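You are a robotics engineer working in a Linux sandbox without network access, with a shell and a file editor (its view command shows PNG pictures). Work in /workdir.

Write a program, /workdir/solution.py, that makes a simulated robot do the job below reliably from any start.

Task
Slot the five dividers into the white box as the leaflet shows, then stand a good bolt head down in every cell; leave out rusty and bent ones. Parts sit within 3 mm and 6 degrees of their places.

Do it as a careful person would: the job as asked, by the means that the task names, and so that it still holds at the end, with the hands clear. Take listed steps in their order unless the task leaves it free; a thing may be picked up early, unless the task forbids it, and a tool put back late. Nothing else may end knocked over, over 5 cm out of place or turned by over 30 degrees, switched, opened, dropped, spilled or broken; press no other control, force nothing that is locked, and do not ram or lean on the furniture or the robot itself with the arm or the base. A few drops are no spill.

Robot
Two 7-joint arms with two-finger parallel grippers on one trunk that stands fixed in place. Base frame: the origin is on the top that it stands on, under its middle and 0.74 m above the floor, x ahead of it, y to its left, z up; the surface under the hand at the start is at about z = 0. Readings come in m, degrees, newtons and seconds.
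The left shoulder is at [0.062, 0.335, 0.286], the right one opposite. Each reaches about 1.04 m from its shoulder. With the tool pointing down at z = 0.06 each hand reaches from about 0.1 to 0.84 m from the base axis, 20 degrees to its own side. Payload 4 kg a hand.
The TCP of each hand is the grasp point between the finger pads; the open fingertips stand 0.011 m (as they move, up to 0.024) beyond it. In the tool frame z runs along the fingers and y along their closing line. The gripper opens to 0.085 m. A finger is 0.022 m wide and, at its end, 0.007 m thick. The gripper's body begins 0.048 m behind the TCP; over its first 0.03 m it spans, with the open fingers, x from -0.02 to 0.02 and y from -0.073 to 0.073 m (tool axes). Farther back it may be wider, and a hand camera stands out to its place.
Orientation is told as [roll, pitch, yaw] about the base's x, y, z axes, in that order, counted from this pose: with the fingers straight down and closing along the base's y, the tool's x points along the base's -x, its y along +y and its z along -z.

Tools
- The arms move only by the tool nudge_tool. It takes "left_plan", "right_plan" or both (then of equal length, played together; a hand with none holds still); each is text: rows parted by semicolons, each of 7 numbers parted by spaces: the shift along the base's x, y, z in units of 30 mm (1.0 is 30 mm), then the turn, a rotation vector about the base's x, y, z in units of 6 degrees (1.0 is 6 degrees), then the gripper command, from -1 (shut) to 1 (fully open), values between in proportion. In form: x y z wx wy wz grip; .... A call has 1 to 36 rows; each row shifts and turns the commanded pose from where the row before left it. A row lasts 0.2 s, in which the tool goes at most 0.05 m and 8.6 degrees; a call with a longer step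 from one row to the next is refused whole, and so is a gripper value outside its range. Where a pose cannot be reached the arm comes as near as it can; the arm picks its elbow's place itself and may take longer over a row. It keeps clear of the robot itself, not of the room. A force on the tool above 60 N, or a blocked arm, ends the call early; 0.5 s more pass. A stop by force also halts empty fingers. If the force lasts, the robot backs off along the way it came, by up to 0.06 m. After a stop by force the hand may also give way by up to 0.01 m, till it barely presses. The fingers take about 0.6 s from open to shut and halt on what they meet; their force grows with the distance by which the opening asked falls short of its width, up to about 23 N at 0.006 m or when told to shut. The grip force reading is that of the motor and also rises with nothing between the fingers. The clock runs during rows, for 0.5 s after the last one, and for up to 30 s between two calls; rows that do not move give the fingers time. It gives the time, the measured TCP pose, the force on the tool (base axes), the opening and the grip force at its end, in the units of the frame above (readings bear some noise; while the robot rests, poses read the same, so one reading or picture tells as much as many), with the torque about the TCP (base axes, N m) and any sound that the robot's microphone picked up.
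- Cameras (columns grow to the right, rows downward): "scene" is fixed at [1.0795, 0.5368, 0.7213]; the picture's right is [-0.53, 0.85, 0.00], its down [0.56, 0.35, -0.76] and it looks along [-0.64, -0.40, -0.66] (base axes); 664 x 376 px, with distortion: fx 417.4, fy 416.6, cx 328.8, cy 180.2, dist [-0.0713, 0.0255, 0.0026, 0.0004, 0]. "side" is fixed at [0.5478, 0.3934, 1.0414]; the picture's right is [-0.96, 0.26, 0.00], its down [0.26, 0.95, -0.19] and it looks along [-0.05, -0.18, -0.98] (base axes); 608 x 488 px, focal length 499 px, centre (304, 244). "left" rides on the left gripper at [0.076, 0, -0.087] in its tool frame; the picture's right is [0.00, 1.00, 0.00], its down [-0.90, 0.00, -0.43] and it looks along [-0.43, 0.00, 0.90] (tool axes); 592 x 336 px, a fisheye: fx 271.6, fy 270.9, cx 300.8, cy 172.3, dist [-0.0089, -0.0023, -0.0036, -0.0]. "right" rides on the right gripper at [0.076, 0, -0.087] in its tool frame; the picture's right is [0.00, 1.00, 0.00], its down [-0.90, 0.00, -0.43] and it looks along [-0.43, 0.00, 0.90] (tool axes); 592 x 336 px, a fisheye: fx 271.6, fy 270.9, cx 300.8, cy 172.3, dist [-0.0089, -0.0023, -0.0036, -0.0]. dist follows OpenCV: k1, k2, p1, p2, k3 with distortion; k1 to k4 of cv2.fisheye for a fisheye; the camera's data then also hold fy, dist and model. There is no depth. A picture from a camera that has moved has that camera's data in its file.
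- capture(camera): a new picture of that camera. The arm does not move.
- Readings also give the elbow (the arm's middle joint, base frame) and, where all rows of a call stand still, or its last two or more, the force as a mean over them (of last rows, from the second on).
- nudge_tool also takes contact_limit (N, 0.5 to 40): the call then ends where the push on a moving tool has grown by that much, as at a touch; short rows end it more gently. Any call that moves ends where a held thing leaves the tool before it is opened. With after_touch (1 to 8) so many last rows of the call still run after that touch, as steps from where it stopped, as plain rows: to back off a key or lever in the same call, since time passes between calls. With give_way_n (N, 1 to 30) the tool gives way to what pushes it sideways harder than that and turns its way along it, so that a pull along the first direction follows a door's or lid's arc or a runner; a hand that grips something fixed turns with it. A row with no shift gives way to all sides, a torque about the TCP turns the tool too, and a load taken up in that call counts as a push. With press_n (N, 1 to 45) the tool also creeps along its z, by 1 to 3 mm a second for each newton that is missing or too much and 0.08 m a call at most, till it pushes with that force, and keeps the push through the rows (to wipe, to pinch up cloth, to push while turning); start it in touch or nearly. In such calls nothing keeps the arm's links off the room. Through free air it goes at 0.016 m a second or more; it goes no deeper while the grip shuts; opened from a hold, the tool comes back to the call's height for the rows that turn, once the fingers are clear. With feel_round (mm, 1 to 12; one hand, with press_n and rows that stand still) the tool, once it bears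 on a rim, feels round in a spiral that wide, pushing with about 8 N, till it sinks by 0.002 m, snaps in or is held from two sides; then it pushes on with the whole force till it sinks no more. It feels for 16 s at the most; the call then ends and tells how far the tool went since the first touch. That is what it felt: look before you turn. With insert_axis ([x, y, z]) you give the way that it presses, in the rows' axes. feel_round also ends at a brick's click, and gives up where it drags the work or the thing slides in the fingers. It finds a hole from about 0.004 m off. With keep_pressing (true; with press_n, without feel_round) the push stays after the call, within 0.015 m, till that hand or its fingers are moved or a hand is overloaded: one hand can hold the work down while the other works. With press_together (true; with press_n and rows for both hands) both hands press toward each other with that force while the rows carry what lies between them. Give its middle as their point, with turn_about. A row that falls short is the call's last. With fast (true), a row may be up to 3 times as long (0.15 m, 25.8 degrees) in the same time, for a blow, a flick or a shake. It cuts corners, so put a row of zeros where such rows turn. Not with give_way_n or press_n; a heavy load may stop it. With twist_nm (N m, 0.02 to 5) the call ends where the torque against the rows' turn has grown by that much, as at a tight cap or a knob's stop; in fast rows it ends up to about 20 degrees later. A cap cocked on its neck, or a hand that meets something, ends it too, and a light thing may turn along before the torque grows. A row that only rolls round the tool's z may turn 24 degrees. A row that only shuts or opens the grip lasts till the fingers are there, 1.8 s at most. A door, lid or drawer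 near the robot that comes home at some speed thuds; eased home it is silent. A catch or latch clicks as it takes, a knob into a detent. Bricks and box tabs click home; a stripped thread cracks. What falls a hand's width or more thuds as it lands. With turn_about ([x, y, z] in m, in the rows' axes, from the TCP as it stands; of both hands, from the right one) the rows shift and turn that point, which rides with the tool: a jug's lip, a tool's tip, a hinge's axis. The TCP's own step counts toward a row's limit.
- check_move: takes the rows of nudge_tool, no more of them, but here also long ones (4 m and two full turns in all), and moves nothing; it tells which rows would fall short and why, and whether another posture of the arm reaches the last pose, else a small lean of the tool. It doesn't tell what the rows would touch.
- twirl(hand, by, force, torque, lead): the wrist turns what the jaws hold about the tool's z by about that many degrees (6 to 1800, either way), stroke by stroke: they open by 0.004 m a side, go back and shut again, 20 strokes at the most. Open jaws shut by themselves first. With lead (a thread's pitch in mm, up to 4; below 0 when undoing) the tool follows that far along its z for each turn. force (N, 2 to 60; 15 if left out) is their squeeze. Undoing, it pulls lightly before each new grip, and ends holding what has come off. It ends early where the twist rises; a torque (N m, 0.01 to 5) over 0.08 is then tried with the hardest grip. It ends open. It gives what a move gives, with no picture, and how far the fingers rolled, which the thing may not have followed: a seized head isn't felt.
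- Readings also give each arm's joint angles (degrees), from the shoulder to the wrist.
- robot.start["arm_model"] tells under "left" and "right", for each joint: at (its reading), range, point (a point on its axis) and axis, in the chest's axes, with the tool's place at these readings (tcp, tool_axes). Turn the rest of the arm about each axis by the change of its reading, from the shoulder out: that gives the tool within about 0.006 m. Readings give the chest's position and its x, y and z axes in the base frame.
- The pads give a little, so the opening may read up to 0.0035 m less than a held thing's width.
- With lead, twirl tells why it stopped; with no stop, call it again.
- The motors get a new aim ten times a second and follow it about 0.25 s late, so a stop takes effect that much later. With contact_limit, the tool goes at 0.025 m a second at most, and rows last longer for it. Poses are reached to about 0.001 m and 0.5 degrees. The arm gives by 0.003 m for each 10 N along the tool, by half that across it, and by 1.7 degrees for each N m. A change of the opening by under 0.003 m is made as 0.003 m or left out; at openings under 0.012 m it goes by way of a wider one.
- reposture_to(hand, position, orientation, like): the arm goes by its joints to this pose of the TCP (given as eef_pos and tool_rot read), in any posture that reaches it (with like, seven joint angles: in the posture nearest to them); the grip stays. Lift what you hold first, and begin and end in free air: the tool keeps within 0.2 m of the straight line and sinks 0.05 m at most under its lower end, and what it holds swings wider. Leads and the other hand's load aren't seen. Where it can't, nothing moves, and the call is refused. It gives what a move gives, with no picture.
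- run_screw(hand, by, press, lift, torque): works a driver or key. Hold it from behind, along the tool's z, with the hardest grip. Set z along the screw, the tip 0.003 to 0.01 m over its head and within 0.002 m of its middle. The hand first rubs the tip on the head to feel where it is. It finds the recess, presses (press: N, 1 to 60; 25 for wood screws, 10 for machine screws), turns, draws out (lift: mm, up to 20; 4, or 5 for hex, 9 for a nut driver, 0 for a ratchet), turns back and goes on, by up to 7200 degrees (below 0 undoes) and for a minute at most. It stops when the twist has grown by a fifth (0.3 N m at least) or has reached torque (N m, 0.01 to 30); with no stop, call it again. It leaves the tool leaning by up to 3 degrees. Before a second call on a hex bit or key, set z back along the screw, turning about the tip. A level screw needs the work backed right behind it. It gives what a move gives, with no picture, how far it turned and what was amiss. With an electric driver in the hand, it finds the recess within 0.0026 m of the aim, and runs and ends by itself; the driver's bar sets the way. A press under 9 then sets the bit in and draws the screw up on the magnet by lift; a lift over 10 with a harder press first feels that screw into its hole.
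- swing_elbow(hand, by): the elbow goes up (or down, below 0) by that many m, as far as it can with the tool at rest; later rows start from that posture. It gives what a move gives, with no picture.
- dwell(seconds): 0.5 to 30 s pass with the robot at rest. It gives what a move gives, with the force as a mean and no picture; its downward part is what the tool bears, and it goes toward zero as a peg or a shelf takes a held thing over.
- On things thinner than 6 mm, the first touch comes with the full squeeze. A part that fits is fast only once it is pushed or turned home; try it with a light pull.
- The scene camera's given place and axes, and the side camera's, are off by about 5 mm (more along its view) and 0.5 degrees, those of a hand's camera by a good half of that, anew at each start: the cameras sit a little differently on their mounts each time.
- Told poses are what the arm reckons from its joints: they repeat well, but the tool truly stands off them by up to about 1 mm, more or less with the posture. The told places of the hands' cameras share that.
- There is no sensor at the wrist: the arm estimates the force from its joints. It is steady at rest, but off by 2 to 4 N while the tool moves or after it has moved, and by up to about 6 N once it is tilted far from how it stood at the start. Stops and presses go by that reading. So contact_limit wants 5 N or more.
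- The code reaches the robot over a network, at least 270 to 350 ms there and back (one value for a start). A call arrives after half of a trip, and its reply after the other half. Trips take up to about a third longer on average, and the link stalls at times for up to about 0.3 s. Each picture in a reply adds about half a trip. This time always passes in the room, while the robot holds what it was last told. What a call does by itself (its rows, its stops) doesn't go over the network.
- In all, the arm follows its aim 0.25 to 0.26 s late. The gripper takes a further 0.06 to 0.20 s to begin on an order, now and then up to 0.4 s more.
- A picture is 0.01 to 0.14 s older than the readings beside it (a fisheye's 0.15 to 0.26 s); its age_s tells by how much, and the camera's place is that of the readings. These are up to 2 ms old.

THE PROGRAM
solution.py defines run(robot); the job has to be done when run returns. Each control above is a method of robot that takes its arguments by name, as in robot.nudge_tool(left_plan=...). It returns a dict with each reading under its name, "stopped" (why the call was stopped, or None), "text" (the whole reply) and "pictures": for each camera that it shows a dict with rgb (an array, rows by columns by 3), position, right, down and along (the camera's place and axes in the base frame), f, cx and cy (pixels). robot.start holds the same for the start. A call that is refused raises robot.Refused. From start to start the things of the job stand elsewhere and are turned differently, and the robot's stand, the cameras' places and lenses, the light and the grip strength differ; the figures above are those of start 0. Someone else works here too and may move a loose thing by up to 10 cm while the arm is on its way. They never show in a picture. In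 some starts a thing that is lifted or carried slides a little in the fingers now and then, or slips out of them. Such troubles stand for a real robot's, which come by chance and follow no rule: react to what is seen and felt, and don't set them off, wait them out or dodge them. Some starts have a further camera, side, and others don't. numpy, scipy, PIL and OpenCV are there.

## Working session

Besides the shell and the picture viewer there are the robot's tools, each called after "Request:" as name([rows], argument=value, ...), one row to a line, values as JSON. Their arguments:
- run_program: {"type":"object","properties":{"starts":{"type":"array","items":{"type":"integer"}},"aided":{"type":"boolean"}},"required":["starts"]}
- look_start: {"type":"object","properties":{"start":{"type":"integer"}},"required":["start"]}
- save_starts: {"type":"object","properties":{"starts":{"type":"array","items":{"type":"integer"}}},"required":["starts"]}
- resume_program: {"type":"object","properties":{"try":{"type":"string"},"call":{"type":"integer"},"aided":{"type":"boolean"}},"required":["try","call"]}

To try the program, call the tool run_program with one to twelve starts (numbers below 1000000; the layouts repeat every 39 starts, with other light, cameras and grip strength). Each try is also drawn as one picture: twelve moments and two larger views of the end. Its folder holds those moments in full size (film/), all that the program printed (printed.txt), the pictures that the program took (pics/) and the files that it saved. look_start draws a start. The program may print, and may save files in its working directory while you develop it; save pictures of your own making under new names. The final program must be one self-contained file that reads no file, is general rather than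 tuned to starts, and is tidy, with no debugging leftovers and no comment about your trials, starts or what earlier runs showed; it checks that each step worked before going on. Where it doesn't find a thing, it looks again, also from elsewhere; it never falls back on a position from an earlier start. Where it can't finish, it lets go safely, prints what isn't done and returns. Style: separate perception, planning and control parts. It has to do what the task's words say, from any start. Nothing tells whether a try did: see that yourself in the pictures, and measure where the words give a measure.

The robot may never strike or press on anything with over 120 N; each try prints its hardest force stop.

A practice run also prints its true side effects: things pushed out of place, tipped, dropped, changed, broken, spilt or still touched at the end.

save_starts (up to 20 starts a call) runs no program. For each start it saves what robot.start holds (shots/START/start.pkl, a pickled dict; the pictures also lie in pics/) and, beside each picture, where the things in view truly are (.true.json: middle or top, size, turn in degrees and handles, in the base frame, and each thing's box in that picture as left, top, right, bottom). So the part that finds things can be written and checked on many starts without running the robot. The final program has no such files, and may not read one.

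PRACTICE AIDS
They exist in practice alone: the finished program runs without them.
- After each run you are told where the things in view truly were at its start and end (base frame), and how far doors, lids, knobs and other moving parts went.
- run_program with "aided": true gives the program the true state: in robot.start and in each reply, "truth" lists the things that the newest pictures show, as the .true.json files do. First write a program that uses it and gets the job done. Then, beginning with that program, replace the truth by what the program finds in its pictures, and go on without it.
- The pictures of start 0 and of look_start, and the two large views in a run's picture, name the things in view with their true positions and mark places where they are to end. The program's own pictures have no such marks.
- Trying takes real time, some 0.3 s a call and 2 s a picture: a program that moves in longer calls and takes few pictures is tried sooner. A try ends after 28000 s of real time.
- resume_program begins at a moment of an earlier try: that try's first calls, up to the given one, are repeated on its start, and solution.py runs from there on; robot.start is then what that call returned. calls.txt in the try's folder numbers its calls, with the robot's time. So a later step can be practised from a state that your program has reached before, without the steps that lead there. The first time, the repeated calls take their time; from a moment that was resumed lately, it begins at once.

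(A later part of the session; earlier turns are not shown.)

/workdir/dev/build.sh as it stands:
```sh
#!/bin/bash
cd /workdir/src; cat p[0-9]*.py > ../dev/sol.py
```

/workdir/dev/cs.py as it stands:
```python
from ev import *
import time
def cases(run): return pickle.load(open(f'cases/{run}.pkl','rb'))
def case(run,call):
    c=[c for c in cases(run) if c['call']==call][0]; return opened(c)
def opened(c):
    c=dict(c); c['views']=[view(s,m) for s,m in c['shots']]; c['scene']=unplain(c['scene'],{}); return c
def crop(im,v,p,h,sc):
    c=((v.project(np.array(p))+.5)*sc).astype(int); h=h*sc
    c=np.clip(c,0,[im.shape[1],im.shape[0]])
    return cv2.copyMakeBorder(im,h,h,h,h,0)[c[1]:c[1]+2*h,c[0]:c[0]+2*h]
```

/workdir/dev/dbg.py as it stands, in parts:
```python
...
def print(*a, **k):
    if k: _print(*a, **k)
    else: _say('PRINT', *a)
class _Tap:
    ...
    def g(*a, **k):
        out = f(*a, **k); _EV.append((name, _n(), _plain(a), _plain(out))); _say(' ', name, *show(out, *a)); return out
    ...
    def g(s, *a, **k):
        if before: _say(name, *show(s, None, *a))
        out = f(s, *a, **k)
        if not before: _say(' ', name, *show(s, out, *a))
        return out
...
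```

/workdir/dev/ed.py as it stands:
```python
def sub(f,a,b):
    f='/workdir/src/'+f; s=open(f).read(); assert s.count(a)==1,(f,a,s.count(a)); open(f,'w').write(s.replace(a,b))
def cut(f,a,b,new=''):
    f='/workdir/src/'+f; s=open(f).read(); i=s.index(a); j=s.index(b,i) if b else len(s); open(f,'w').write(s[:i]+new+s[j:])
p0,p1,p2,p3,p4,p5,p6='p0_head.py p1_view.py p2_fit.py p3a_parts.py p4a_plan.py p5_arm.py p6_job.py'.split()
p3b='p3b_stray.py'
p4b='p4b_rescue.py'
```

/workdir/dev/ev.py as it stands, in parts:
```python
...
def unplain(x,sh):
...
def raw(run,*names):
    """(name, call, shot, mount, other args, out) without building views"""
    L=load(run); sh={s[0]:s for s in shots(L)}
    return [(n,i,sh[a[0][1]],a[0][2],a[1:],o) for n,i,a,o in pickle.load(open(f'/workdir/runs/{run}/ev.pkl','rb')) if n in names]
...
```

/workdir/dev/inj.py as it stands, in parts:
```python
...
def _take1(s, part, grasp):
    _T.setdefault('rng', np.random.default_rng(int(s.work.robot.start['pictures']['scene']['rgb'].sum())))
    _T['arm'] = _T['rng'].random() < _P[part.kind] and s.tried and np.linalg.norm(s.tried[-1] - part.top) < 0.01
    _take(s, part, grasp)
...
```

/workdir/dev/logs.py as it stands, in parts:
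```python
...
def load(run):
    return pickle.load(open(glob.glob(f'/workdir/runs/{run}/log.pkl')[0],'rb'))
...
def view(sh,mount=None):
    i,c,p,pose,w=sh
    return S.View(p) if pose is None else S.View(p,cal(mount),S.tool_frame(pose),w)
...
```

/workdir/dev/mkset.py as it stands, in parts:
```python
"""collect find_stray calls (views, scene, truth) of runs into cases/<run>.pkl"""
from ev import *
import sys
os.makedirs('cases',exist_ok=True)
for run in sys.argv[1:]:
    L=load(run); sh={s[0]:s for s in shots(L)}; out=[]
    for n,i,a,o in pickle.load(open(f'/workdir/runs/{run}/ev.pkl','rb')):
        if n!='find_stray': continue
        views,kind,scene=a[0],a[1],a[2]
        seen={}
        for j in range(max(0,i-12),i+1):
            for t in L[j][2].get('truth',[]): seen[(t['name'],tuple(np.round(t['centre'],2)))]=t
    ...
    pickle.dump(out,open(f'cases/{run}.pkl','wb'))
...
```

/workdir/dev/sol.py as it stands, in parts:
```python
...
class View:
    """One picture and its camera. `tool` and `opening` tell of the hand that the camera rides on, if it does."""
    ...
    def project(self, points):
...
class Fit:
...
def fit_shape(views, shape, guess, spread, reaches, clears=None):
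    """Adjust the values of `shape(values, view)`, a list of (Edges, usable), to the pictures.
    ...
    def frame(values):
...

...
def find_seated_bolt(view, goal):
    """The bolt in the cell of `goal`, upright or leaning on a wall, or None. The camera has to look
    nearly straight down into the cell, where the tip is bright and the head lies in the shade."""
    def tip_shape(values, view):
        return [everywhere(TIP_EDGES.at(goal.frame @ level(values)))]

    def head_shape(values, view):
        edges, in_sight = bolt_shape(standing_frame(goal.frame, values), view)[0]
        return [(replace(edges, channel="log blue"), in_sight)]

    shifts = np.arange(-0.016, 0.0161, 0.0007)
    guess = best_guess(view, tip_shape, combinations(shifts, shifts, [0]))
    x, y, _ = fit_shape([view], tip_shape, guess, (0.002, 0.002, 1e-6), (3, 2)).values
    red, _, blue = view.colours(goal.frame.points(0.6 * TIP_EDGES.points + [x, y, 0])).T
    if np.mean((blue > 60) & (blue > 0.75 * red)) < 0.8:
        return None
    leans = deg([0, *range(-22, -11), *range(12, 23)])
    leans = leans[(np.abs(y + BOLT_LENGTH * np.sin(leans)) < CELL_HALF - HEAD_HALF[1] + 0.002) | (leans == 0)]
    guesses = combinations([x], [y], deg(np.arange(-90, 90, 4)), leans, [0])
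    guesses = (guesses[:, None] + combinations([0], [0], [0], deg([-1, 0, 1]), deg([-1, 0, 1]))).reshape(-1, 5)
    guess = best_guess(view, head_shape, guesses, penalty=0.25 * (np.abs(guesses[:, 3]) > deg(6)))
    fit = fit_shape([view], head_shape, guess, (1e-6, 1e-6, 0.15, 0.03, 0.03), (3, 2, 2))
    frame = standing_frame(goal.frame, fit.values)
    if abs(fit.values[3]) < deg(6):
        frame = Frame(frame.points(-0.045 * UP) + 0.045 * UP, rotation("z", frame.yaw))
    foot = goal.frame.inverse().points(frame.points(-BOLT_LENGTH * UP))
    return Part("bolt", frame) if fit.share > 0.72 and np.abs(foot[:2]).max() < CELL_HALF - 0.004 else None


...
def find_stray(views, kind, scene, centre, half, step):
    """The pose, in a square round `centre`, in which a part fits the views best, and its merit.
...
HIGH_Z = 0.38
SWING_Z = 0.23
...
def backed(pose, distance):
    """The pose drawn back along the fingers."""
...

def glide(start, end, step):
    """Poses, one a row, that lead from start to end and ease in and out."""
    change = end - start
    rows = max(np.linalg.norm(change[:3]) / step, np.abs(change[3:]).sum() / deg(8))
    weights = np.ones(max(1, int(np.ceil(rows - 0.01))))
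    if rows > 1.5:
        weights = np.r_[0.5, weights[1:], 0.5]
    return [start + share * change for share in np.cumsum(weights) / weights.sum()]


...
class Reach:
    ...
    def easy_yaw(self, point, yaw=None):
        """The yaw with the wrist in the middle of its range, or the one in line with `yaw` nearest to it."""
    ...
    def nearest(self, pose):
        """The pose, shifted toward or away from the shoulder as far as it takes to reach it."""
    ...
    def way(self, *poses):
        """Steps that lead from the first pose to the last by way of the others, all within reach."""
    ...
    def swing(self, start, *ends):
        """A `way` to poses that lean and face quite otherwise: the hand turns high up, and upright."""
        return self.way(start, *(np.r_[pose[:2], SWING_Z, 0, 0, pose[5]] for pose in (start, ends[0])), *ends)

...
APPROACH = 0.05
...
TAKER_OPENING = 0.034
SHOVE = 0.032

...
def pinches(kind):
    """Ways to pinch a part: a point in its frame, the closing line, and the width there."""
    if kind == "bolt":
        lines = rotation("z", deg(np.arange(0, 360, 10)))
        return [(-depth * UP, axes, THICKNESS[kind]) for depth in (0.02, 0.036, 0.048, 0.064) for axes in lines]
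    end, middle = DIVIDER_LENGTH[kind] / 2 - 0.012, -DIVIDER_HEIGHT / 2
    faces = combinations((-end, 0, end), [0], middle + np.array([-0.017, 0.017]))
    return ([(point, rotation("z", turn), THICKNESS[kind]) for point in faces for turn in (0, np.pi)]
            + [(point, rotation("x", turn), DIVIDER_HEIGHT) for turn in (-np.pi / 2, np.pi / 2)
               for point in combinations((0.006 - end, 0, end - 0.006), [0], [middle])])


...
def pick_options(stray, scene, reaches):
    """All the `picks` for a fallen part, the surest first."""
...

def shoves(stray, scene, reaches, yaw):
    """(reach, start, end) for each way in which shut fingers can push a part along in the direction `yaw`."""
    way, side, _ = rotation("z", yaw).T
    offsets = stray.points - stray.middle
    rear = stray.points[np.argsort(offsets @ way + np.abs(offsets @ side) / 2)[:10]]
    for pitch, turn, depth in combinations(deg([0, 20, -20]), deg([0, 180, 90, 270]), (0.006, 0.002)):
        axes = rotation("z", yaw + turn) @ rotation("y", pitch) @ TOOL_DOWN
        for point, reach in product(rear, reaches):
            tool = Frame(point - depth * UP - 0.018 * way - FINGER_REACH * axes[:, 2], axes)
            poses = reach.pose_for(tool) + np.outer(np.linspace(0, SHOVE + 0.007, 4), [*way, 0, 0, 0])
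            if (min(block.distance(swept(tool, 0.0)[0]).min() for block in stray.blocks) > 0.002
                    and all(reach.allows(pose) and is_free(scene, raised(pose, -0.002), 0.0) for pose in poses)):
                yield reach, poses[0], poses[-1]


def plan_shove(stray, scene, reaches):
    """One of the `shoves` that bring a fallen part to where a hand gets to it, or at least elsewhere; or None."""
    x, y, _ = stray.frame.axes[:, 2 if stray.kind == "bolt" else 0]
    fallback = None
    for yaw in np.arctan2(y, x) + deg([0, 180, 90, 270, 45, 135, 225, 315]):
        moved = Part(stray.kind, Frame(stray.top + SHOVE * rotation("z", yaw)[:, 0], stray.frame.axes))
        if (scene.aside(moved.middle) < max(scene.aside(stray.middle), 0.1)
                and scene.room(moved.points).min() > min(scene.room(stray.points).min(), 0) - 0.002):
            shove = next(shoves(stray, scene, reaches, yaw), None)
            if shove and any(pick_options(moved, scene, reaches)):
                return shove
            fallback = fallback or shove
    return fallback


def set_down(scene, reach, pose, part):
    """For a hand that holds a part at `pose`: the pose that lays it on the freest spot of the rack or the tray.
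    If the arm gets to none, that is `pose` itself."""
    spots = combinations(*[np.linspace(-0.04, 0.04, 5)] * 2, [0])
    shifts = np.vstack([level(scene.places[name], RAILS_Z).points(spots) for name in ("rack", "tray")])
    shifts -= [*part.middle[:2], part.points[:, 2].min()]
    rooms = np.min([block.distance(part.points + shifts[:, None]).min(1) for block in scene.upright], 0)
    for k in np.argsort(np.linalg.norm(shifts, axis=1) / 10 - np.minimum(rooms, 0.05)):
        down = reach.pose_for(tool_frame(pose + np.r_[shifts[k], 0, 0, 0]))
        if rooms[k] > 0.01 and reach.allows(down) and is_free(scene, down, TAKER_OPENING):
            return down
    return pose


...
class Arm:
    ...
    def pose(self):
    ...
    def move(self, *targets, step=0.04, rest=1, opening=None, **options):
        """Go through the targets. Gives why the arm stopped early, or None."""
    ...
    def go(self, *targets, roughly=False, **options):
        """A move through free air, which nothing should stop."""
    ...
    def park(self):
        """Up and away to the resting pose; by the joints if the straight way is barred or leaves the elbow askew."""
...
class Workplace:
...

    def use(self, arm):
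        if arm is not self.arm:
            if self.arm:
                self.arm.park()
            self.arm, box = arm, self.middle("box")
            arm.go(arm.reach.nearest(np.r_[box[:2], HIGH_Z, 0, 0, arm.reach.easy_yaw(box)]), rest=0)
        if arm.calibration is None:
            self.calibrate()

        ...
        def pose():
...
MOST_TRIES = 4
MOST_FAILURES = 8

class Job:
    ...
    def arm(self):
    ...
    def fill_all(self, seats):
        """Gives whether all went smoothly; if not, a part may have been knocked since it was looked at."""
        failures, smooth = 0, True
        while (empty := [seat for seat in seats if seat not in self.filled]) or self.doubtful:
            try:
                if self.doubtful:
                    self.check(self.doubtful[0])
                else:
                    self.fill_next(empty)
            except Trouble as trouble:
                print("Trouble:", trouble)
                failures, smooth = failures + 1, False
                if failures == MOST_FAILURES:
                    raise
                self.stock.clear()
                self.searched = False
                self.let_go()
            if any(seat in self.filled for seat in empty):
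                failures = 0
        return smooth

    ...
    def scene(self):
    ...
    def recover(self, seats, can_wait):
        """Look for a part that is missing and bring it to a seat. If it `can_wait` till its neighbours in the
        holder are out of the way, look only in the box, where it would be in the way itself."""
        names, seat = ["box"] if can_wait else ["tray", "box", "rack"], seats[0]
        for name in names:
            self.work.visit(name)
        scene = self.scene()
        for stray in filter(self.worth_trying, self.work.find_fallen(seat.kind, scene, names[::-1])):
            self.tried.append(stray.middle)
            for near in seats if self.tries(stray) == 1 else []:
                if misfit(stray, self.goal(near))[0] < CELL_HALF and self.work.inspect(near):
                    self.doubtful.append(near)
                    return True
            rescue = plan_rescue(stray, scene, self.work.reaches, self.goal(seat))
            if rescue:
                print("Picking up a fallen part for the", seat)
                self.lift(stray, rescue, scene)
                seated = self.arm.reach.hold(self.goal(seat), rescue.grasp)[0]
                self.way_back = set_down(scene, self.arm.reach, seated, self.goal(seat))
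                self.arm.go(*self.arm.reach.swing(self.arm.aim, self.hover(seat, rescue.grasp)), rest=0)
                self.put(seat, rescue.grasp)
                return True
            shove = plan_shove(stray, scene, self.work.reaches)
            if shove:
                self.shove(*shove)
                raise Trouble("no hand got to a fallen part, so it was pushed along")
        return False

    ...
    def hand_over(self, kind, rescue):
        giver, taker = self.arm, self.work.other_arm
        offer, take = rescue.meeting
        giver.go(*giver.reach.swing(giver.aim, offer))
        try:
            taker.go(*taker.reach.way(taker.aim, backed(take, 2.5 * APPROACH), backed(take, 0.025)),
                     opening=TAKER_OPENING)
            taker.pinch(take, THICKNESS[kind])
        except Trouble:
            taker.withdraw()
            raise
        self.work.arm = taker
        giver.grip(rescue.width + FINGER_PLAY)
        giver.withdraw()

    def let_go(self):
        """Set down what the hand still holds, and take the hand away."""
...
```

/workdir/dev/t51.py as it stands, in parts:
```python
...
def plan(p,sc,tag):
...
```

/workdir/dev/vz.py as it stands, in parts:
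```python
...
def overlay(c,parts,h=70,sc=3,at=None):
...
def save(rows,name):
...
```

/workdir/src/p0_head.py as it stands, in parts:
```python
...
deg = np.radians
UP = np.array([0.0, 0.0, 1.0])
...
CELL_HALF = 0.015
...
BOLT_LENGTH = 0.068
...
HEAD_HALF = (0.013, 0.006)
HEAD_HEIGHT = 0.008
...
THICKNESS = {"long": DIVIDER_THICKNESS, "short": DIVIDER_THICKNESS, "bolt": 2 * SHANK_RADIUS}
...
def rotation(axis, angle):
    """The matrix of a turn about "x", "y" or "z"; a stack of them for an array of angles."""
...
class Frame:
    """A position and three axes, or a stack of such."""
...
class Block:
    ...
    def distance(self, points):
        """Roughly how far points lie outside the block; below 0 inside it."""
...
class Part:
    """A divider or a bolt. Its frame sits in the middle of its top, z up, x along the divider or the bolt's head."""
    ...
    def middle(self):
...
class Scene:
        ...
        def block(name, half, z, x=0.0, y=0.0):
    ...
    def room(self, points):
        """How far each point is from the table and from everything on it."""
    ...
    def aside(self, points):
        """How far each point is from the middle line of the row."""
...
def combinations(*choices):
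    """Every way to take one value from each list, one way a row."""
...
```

View /workdir/runs/014_start34/film.png

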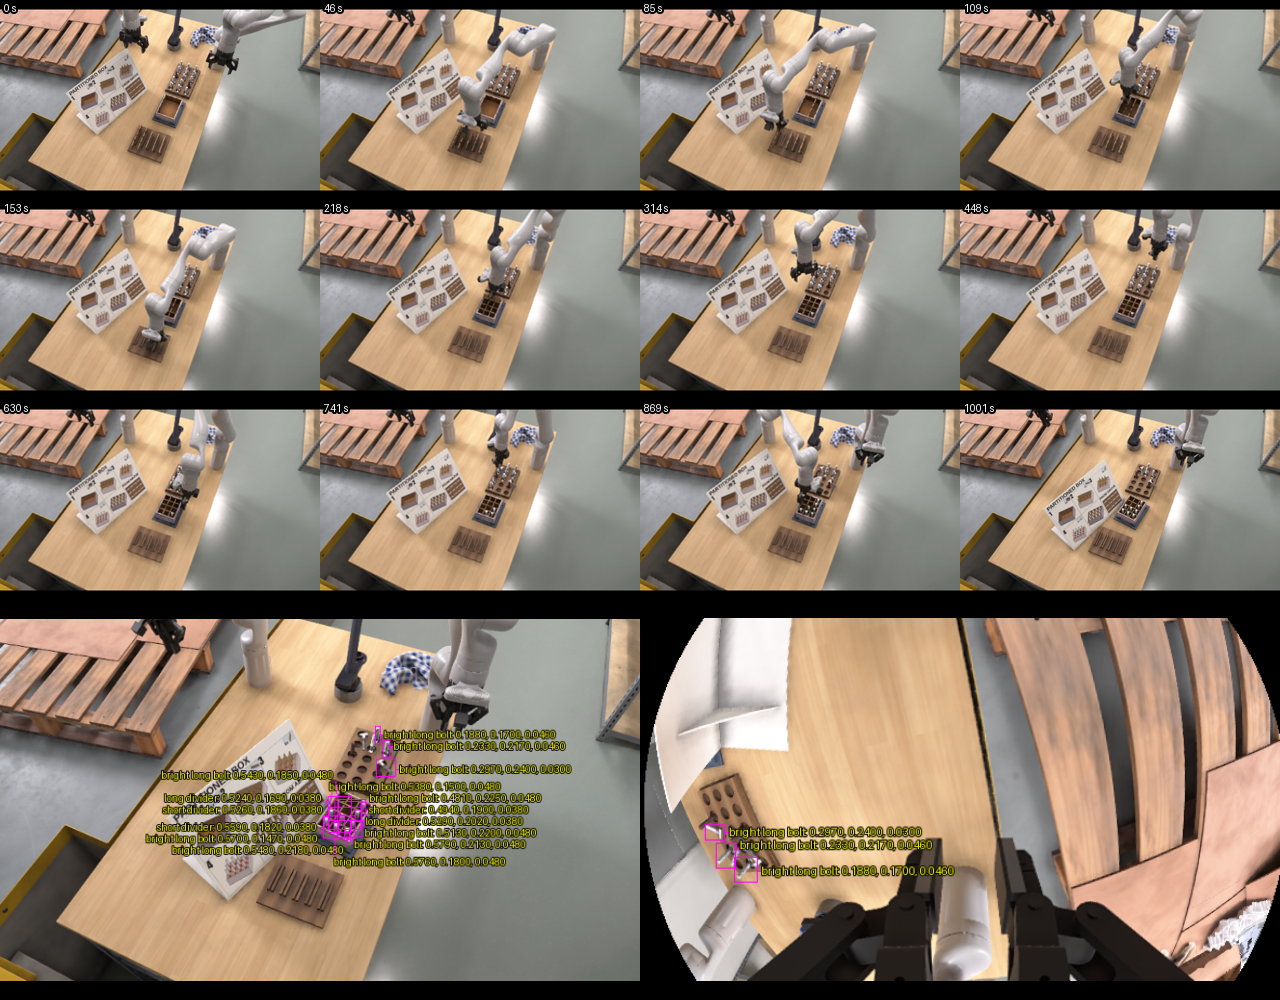

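```bash
cd /workdir; grep -c INJECTED runs/01[124]*/log.txt | tr '\n' ' '; awk '/^\[41[0-9]\]/{p=1} /^\[423/{exit} p' runs/014_start34/log.txt | cut -c1-150; cd dev; cat > t52.py <<'E'
from vz import *
run='014_start34'; L=load(run)
fits=[]
f0=S.fit_shape
def f(*a,**k):
    o=f0(*a,**k); fits.append(o); return o
S.fit_shape=f
row=[]; np.set_printoptions(precision=3)
for n,i,s,m,a,o in raw(run,'find_seated_bolt'):
    if i in(422,424):
        v=view(s,m); g=unplain(a[0],{}); fits.clear(); S.find_seated_bolt(v,g); print(i,[(f.values,f.share) for f in fits])
        row.append(overlay(dict(views=[v]),[(g,(255,0,0))],h=50,sc=4,at=g.top))
print([(t['centre'],t['yaw'],t['tilt']) for t in L[422][2]['truth'] if 'bright' in t['name'] and abs(t['centre'][0]-0.541)<0.01])
save([np.hstack(row)],'a')
E
python3 t52.py
```

```text
runs/011_start22/log.txt:1 runs/011_start23/log.txt:0 runs/011_start24/log.txt:5 runs/011_start25/log.txt:1 runs/011_start26/log.txt:1 runs/011_start27/log.txt:1 runs/011_start28/log.txt:2 runs/011_start29/log.txt:1 runs/012_start22/log.txt:0 runs/012_start23/log.txt:0 runs/012_start24/log.txt:0 runs/012_start25/log.txt:0 runs/012_start26/log.txt:0 runs/012_start27/log.txt:0 runs/012_start28/log.txt:0 runs/012_start29/log.txt:0 runs/014_start30/log.txt:0 runs/014_start31/log.txt:0 runs/014_start32/log.txt:0 runs/014_start33/log.txt:0 runs/014_start34/log.txt:0 runs/014_start35/log.txt:0 [410]   find_pocketed_bolt [ 0.59  0.95  0.    0.    0.   11.45]
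[412]   feel [0.2  0.21 0.3  0.   0.2  0.2 ] [0.3, 1.9, 1.8] 0.0296
[413]   pinch right 0.0117 [0.4, 2.0, 2.3] [ 0.2   0.11 -0.1   0.    0.2   0.2 ]
[416]   accept box True [0.5247, 0.1691, -0.0049] [0.91 0.93] [112 116]
[416]   find_twist 0.9
[418]   feel [ 0.04  0.57 -0.9   0.1   0.    0.04] [-0.7, 1.1, 2.5] 0.0117
[422]   accept box True [0.525, 0.1691, -0.0023] [1. 1.] [68 70]
[422]   find_seated_bolt None
[424]   accept box True [0.5242, 0.1691, -0.0046] [0.99 1.  ] [89 85]
[424]   find_seated_bolt None
[424]   plan_transfer ====== right [0.541, 0.136, 0.082] pitch 0 [0.234, 0.22, 0.08]
[426]   find_pocketed_bolt [  0.21   0.55   0.     0.     0.   -11.14]
[429]   feel [-0.28 -0.38  0.7   0.    0.1   0.31] [-1.0, -1.0, 0.6] 0.0304
[430]   pinch right 0.0117 [-1.2, -1.1, 0.8] [-0.28 -0.58  0.3   0.    0.    0.31]
[433]   accept box True [0.5249, 0.1693, -0.004] [0.92 0.93] [112 116]
[433]   find_twist 1.3
[435] STOP stopped in row 3 (right hand): the force on the tool changed by as muc [0.5422, 0.1369, 0.1586] [-0.5, 1.3, 0.8] 0.0117 t 924.9
[435]   feel [ -0.93  -0.63 -68.6   -0.1   -0.3    0.15] [-0.5, 1.3, 0.8] 0.0117
[435] PRINT The bolt at (+16, -33) mm from the box's middle caught on its way in.
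[438]   accept box True [0.5245, 0.169, -0.0017] [0.98 0.92] [112 116]
[438]   find_twist 0.7
[441] STOP stopped in row 4 (right hand): the force on the tool changed by as muc [0.5407, 0.1368, 0.1584] [0.2, 1.3, -0.6] 0.0117 t 932.8
[441]   feel [  0.25  -0.8  -68.4    0.     0.2    0.01] [0.2, 1.3, -0.6] 0.0117
[441] PRINT The bolt at (+16, -33) mm from the box's middle caught on its way in.
[444]   accept box True [0.5249, 0.1691, -0.0022] [0.94 0.92] [112 116]
[444]   find_twist 2.2
[448] STOP stopped in row 3 (right hand): the force on the tool changed by as muc [0.5416, 0.1367, 0.1581] [0.3, 1.0, 1.2] 0.0117 t 942.0
[448]   feel [ -0.25  -0.65 -68.1   -0.1   -0.3   -0.02] [0.3, 1.0, 1.2] 0.0117
[448] PRINT The bolt at (+16, -33) mm from the box's middle caught on its way in.
[449] PRINT Trouble: the bolt at (+16, -33) mm from the box's middle does not go in
[451] STOP stopped in row 12 (right hand): the force on the tool changed by as mu [0.2335, 0.2223, 0.0996] [-2.5, 0.3, -2.2] 0.0117 t 952.4
[451]   feel [  0.22  -1.98 -11.6    0.2    0.3   -0.09] [-2.5, 0.3, -2.2] 0.0117
[455] STOP stopped in row 12 (right hand): the force on the tool passed its limit [0.5012, -0.0871, 0.2483] [-0.7, 0.2, -1.9] 0.0237 t 965.2
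[455] PRINT Trouble: stopped in row 12 (right hand): the force on the tool passed its limit at 75 N (the readings are from after the stop); the comman
[458] STOP stopped in row 15 (right hand): the force on the tool passed its limit [0.5416, 0.0533, 0.2017] [-1.6, 0.8, 2.2] 0.0237 t 974.2
[458] PRINT Trouble: stopped in row 15 (right hand): the force on the tool passed its limit at 78 N (the readings are from after the stop); the comman
[461] STOP stopped in row 15 (right hand): the force on the tool passed its limit [0.5414, 0.0567, 0.201] [-1.4, 0.7, -1.1] 0.0237 t 984.5
[461] PRINT Trouble: stopped in row 15 (right hand): the force on the tool passed its limit at 67 N (the readings are from after the stop); the comman
[464] STOP stopped in row 13 (right hand): the force on the tool passed its limit [0.5067, -0.0229, 0.188] [-1.8, 1.1, 1.2] 0.0237 t 994.7
[464] PRINT Trouble: stopped in row 13 (right hand): the force on the tool passed its limit at 190 N (the readings are from after the stop); the comma
[464] PRINT Giving up: stopped in row 13 (right hand): the force on the tool passed its limit at 190 N (the readings are from after the stop); the com
[466] PRINT Not done: bolt at (-50, -33) mm from the box's middle
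[466] PRINT Not done: bolt at (-50, +0) mm from the box's middle
[466] PRINT Not done: bolt at (-16, -33) mm from the box's middle
[466] PRINT Not done: bolt at (-16, +0) mm from the box's middle
[466] PRINT Not done: bolt at (+16, -33) mm from the box's middle
422 [(array([-0.   , -0.001, -0.   ]), 1.0), (array([-0.   , -0.001, -0.016,  0.014, -0.003]), 0.6551724137931034)]
424 [(array([ 0.   , -0.001, -0.   ]), 0.9166666666666666), (array([ 0.   , -0.001,  0.014,  0.011,  0.006]), 0.6842105263157895)]
[([0.541, 0.135, 0.048], 180.0, 0), ([0.541, 0.204, 0.048], 180.0, 0), ([0.541, 0.17, 0.048], 179.0, 0)]
```

View /workdir/view/a.png

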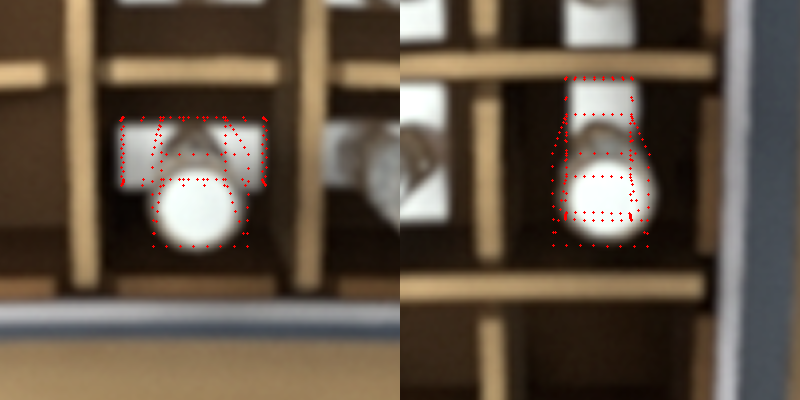

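```bash
cd /workdir/dev; python3 - <<'E'
from ed import *
sub(p3,'''    x, y, _ = fit_shape([view], tip_shape, guess, (0.002, 0.002, 1e-6), (3, 2)).values
''','''    tip = fit_shape([view], tip_shape, guess, (0.002, 0.002, 1e-6), (3, 2))
    x, y, _ = tip.values
''')
sub(p3,'if fit.share > 0.72 and np.abs(foot[:2]).max() < CELL_HALF - 0.004 else None','if tip.share + fit.share > 1.1 and np.abs(foot[:2]).max() < 0.011 else None')
E
./build.sh; cat > t53.py <<'E'
from ev import *
import glob,sys
fits=[]
f0=S.fit_shape
def f(*a,**k):
    o=f0(*a,**k); fits.append(o); return o
S.fit_shape=f
R=[]
for d in sorted(glob.glob('/workdir/runs/00[89]*')+glob.glob('/workdir/runs/01[0124]*')):
    run=os.path.basename(d)
    try: E=raw(run,'find_seated_bolt')
    except Exception as e: print(run,e); continue
    for n,i,s,m,a,o in E:
        v=view(s,m); g=unplain(a[0],{}); fits.clear()
        p=S.find_seated_bolt(v,g)
        if len(fits)>1: R.append((fits[0].share+fits[1].share,run,i,round(fits[0].share,2),round(fits[1].share,2),p is not None,(fits[1].values*[1e3,1e3,57,57,57]).round()))
R.sort(key=lambda r:r[0]); print(len(R))
for r in R[:16]: print(*r[1:])
print([r[1:] for r in R[16:] if not r[5]])
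E
python3 t53.py; ls ../runs/014_start34/pics | head -4; ls ../shots | head -50 | tr '\n' ' '; python3 - <<'E'
from PIL import Image
import pickle,numpy as np
L=pickle.load(open('/workdir/runs/014_start34/log.pkl','rb'))
P=L[0][2]['pictures']; print(list(P))
Image.fromarray(P['scene']['rgb']).resize((1328,752)).save('/workdir/view/a.png')
E
```

```text
477
012_start26 137 0.46 0.3 False [ 11.   2. -42.  -0.  -1.]
012_start26 167 0.42 0.35 False [ 10.   2. -35.   0.  -1.]
008_start0 263 0.5 0.27 False [  4.  -9. -46.  -1.  -1.]
012_start26 127 0.46 0.32 False [ 11.   2. -38.   1.  -1.]
008_start12 281 0.42 0.37 False [ 8.  2. 27.  1.  1.]
012_start26 157 0.5 0.3 False [ 10.   2. -37.   0.  -1.]
012_start26 118 0.62 0.2 False [ 10.   2. -37.   1.  -0.]
008_start0 187 0.54 0.29 False [ -4.  -1. -30.   1.  -1.]
012_start26 146 0.54 0.35 False [ 11.   2. -46.  -1.  -2.]
008_start8 142 0.42 0.5 False [11.  1. 10.  1.  1.]
012_start26 109 0.38 0.63 False [14. 12.  4. -0. -0.]
008_start0 301 0.83 0.26 False [ 4.  0. 24.  2.  1.]
008_start5 304 0.58 0.53 True [ 11.  -1. -13.  -2.   1.]
009_start20 165 0.46 0.9 True [-1.  1.  0. -2.  0.]
009_start5 246 0.54 0.93 True [ 0.  1.  1. -0.  0.]
009_start20 182 0.58 0.93 True [ 0.  2.  2. -2.  0.]
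[]
000_left.json
000_left.png
000_right.json
000_right.png
0 1 10 11 12 13 14 15 16 17 18 19 2 20 21 22 23 24 25 26 27 28 29 3 30 31 32 33 34 35 36 37 38 4 5 6 7 8 9 ['scene', 'right', 'left', 'side']
```

View /workdir/view/a.png

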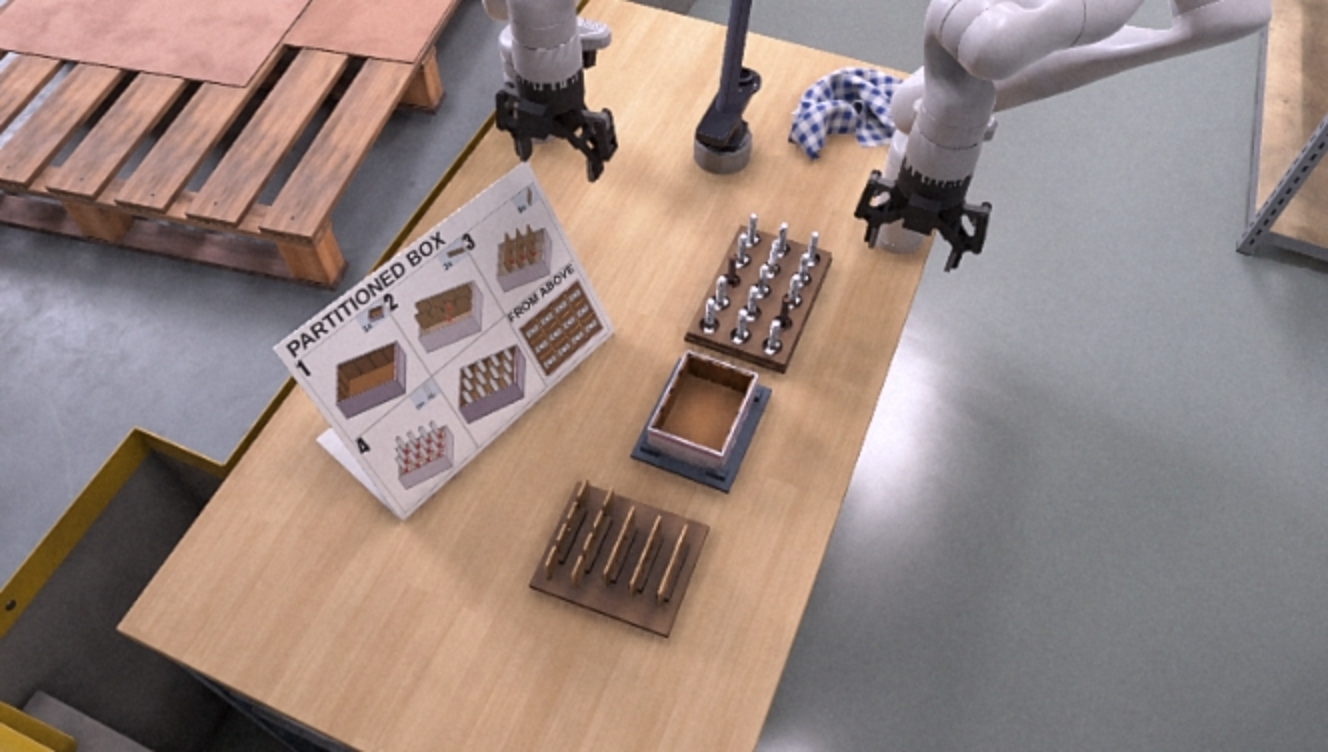

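```bash
cd /workdir/dev; cat > t56.py <<'E'
from vz import *
from scipy.optimize import least_squares
L=load('014_start34'); v=S.View(L[0][2]['pictures']['scene'])
px=np.array([(612,335),(403,519),(526,163),(273,347)])/2
def pts(p):
    a,b=np.r_[p[:2],0.002],np.r_[p[2:4],0.002]; n=np.cross(b-a,S.UP); n/=np.linalg.norm(n); w=p[4]*n+p[5]*S.UP
    return np.array([a,b,a+w,b+w])
r=least_squares(lambda p:(v.project(pts(p))-px).ravel(),[0.4,0,0.7,-0.1,0.05,0.2]); np.set_printoptions(precision=3); print(pts(r.x),r.cost)
row=[]
for run,call in [('008_start0',263),('008_start12',281),('008_start0',187),('008_start8',142),('008_start0',301),('008_start5',304)]:
    for n,i,s,m,a,o in raw(run,'find_seated_bolt'):
        if i==call:
            g=unplain(a[0],{}); vv=view(s,m); row.append(crop(cv2.resize(vv.rgb.clip(0,255).astype(np.uint8),None,fx=2,fy=2),vv,g.top,55,2))
save([np.hstack(row)],'a')
E
python3 t56.py
```

```text
[[ 0.437 -0.004  0.002]
 [ 0.826 -0.139  0.002]
 [ 0.388 -0.145  0.263]
 [ 0.777 -0.28   0.263]] 0.4032468687312239
```

View /workdir/view/a.png

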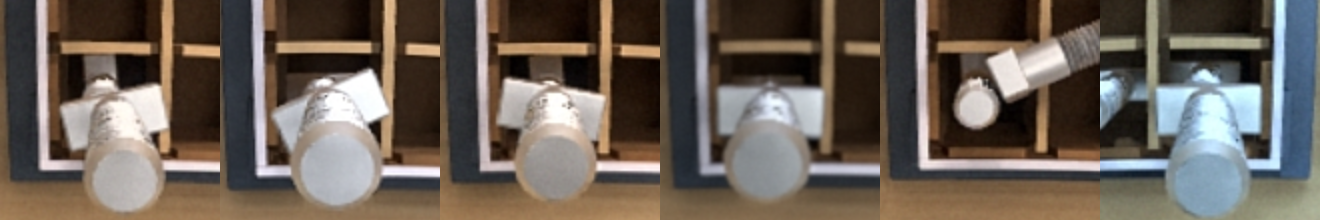

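```bash
cd /workdir/dev; python3 - <<'E'
from ed import *
sub(p3,'fit.share > 1.1 ','fit.share > 1.2 ')
sub(p6,'''    def use(self, arm):
        if arm is not self.arm:
            if self.arm:
                self.arm.park()
            self.arm, box = arm, self.middle("box")
            arm.go(arm.reach.nearest(np.r_[box[:2], HIGH_Z, 0, 0, arm.reach.easy_yaw(box)]), rest=0)
        if''','''    def come_in(self):
        """From the resting pose to above the box, high over whatever stands beside the row."""
        reach, box = self.arm.reach, self.middle("box")
        self.arm.move(reach.nearest(np.r_[box[:2], HIGH_Z, 0, 0, reach.easy_yaw(box)]), rest=0)

    def use(self, arm):
        if arm is not self.arm:
            if self.arm:
                self.arm.park()
            self.arm = arm
            self.come_in()
        if''')
sub(p6,'''                self.let_go()
            if any''','''                self.let_go()
                self.work.come_in()
            if any''')
sub(p6,'''        try:
            taker.go(*taker.reach.way(taker.aim, backed(take, 2.5 * APPROACH), backed(take, 0.025)),
                     opening=TAKER_OPENING)
''','''        far = backed(take, 2.5 * APPROACH)
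        try:
            taker.go(*taker.reach.way(taker.aim, upright(far, HIGH_Z), far, backed(take, 0.025)), opening=TAKER_OPENING)
''')
sub(p4,'''def glide(''','''def upright(pose, z):
    """The pose at the height z, with the fingers straight down."""
    return np.r_[pose[:2], z, 0, 0, pose[5]]


def glide(''')
sub(p4,'''self.way(start, *(np.r_[pose[:2], SWING_Z, 0, 0, pose[5]] for pose in (start, ends[0])), *ends)''','''self.way(start, upright(start, SWING_Z), upright(ends[0], SWING_Z), *ends)''')
sub(p6,'''        holder are out of the way, look only in the box, where it would be in the way itself."""''','''        holder are out of the way, look only at the box, where it would be in the way itself."""''')
sub(p6,'''            shove = plan_shove(stray, scene, self.work.reaches)
''','''            if can_wait and scene.plates[0].distance(stray.middle * [1, 1, 0]) > 0:
                return True
            shove = plan_shove(stray, scene, self.work.reaches)
''')
sub(p6,'MOST_FAILURES = 8','MOST_FAILURES = 12')
sub(p4b,'''        return [(-depth * UP, axes, THICKNESS[kind]) for depth in (0.02, 0.036, 0.048, 0.064) for axes in lines]
''','''        head = (HEAD_HEIGHT / 2 - BOLT_LENGTH) * UP
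        return ([(point, axes, THICKNESS[kind]) for point in (-0.02 * UP, -0.036 * UP, -0.048 * UP, head) for axes in lines]
                + [(head, rotation("z", turn), 2 * HEAD_HALF[0]) for turn in (-np.pi / 2, np.pi / 2)])
''')
sub(p4b,'''        return ([(point, axes, THICKNESS[kind]) for point in (-0.02 * UP, -0.036 * UP, -0.048 * UP, head) for axes in lines]
''','''        return ([(point, axes, THICKNESS[kind]) for point in [*np.outer((-0.02, -0.036, -0.048), UP), head]
                 for axes in lines]
''')
sub(p4b,'SHOVE = 0.032','SHOVES = (0.032, 0.06)')
sub(p4b,'''def shoves(stray, scene, reaches, yaw):
    """(reach, start, end) for each way in which shut fingers can push a part along in the direction `yaw`."""''','''def shoves(stray, scene, reaches, yaw, length):
    """(reach, start, end) for each way in which shut fingers can push a part this far in the direction `yaw`."""''')
sub(p4b,'np.linspace(0, SHOVE + 0.007, 4)','np.linspace(0, length + 0.007, 5)')
cut(p4b,'def plan_shove','def set_down','''def plan_shove(stray, scene, reaches):
    """One of the `shoves` that bring a fallen part to where a hand gets to it, or at least into the open; or None."""
    x, y, _ = stray.frame.axes[:, 2 if stray.kind == "bolt" else 0]
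    options = []
    for length, yaw in combinations(SHOVES, np.arctan2(y, x) + deg([0, 180, 90, 270, 45, 135, 225, 315])):
        shift = length * rotation("z", yaw)[:, 0]
        moved = Part(stray.kind, Frame(stray.top + shift, stray.frame.axes))
        on_the_way = stray.points + np.linspace(0, 1, 5)[:, None, None] * shift
        if (scene.aside(moved.middle) < max(scene.aside(stray.middle), 0.125)
                and scene.room(on_the_way).min() > min(scene.room(stray.points).min(), 0) - 0.002):
            shove = next(shoves(stray, scene, reaches, yaw, length), None)
            if shove and any(pick_options(moved, scene, reaches)):
                return shove
            if shove:
                options.append((min(block.distance(moved.middle) for block in scene.upright), shove))
    return max(options, key=lambda option: option[0])[1] if options else None


''')
E
./build.sh; sed -i 's/s.tried\[-1\] - part.top/s.tried[-1] - part.middle/' inj.py; python3 mkset.py 014_start3{2,3,4,5} > o3.txt; cat > t55.py <<'E'
from t51 import *
import sys
np.set_printoptions(precision=0,suppress=True)
for a in sys.argv[1:]:
    run,call=a.split('/'); c=case(run,int(call))
    p,m=S.find_stray(c['views'],c['kind'],c['scene'],c['centre'],c['half'],0.001 if c['half']>0.1 else 0.0007)
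    plan(p,c['scene'],a+' %.2f'%m)
E
python3 t55.py 014_start32/{182,354,397,427,461} 014_start34/238 014_start33/365 013_start26/{127,270}
```

```text
014_start32/182 0.92 bolt [338. 151.  30.] NO PLAN 4.6s shove None 20.9s
014_start32/354 1.12 bolt [339. 151.  30.] 0.2s R [341. 150.  49.   5.  -0.  22.] 0.012 handover down [302. 170.  57.]
014_start32/397 1.02 bolt [425. 153.   9.] NO PLAN 4.0s shove [array([ 428.,  203.,   39.,    0.,    0., -364.]), array([423., 136.,  39.])] 11.9s
014_start32/427 1.09 bolt [416. 127.   9.] NO PLAN 3.9s shove [array([ 419.,  178.,   38.,    0.,   20., -190.]), array([407., 112.,  38.])] 13.2s
014_start32/461 1.09 bolt [411.  98.   7.] NO PLAN 4.4s shove [array([ 420.,  150.,   29.,    0.,    0., -370.]), array([413., 111.,  29.])] 0.5s
014_start34/238 0.93 bolt [310. 235.  30.] NO PLAN 4.2s shove [array([ 358.,  241.,   53.,    0.,    0., -111.]), array([322., 256.,  53.])] 4.9s
014_start33/365 1.10 bolt [198. 301.   7.] 0.2s R [ 200.  297.   27.   -8.   -5. -208.] 0.012 handover down [200. 297.  27.]
013_start26/127 0.97 bolt [561. 206.  70.] 3.2s L [ 560.  205.   86.    4.    5. -358.] 0.012 LIFT down [690. 207.  68.]
013_start26/270 0.92 bolt [561. 206.  68.] 0.5s L [ 547.  205.   82.    4.   -2. -359.] 0.012 handover down [676. 207.  60.]
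```

```bash
cd /workdir/dev; (cat sol.py dbg.py inj.py; echo "_P = {'long': 0.08, 'short': 0.08, 'bolt': 0.22}; _WINDOW = (1.5, 3.2); MOST_FAILURES = 7") > ../solution.py
```

```text
(no output)
```

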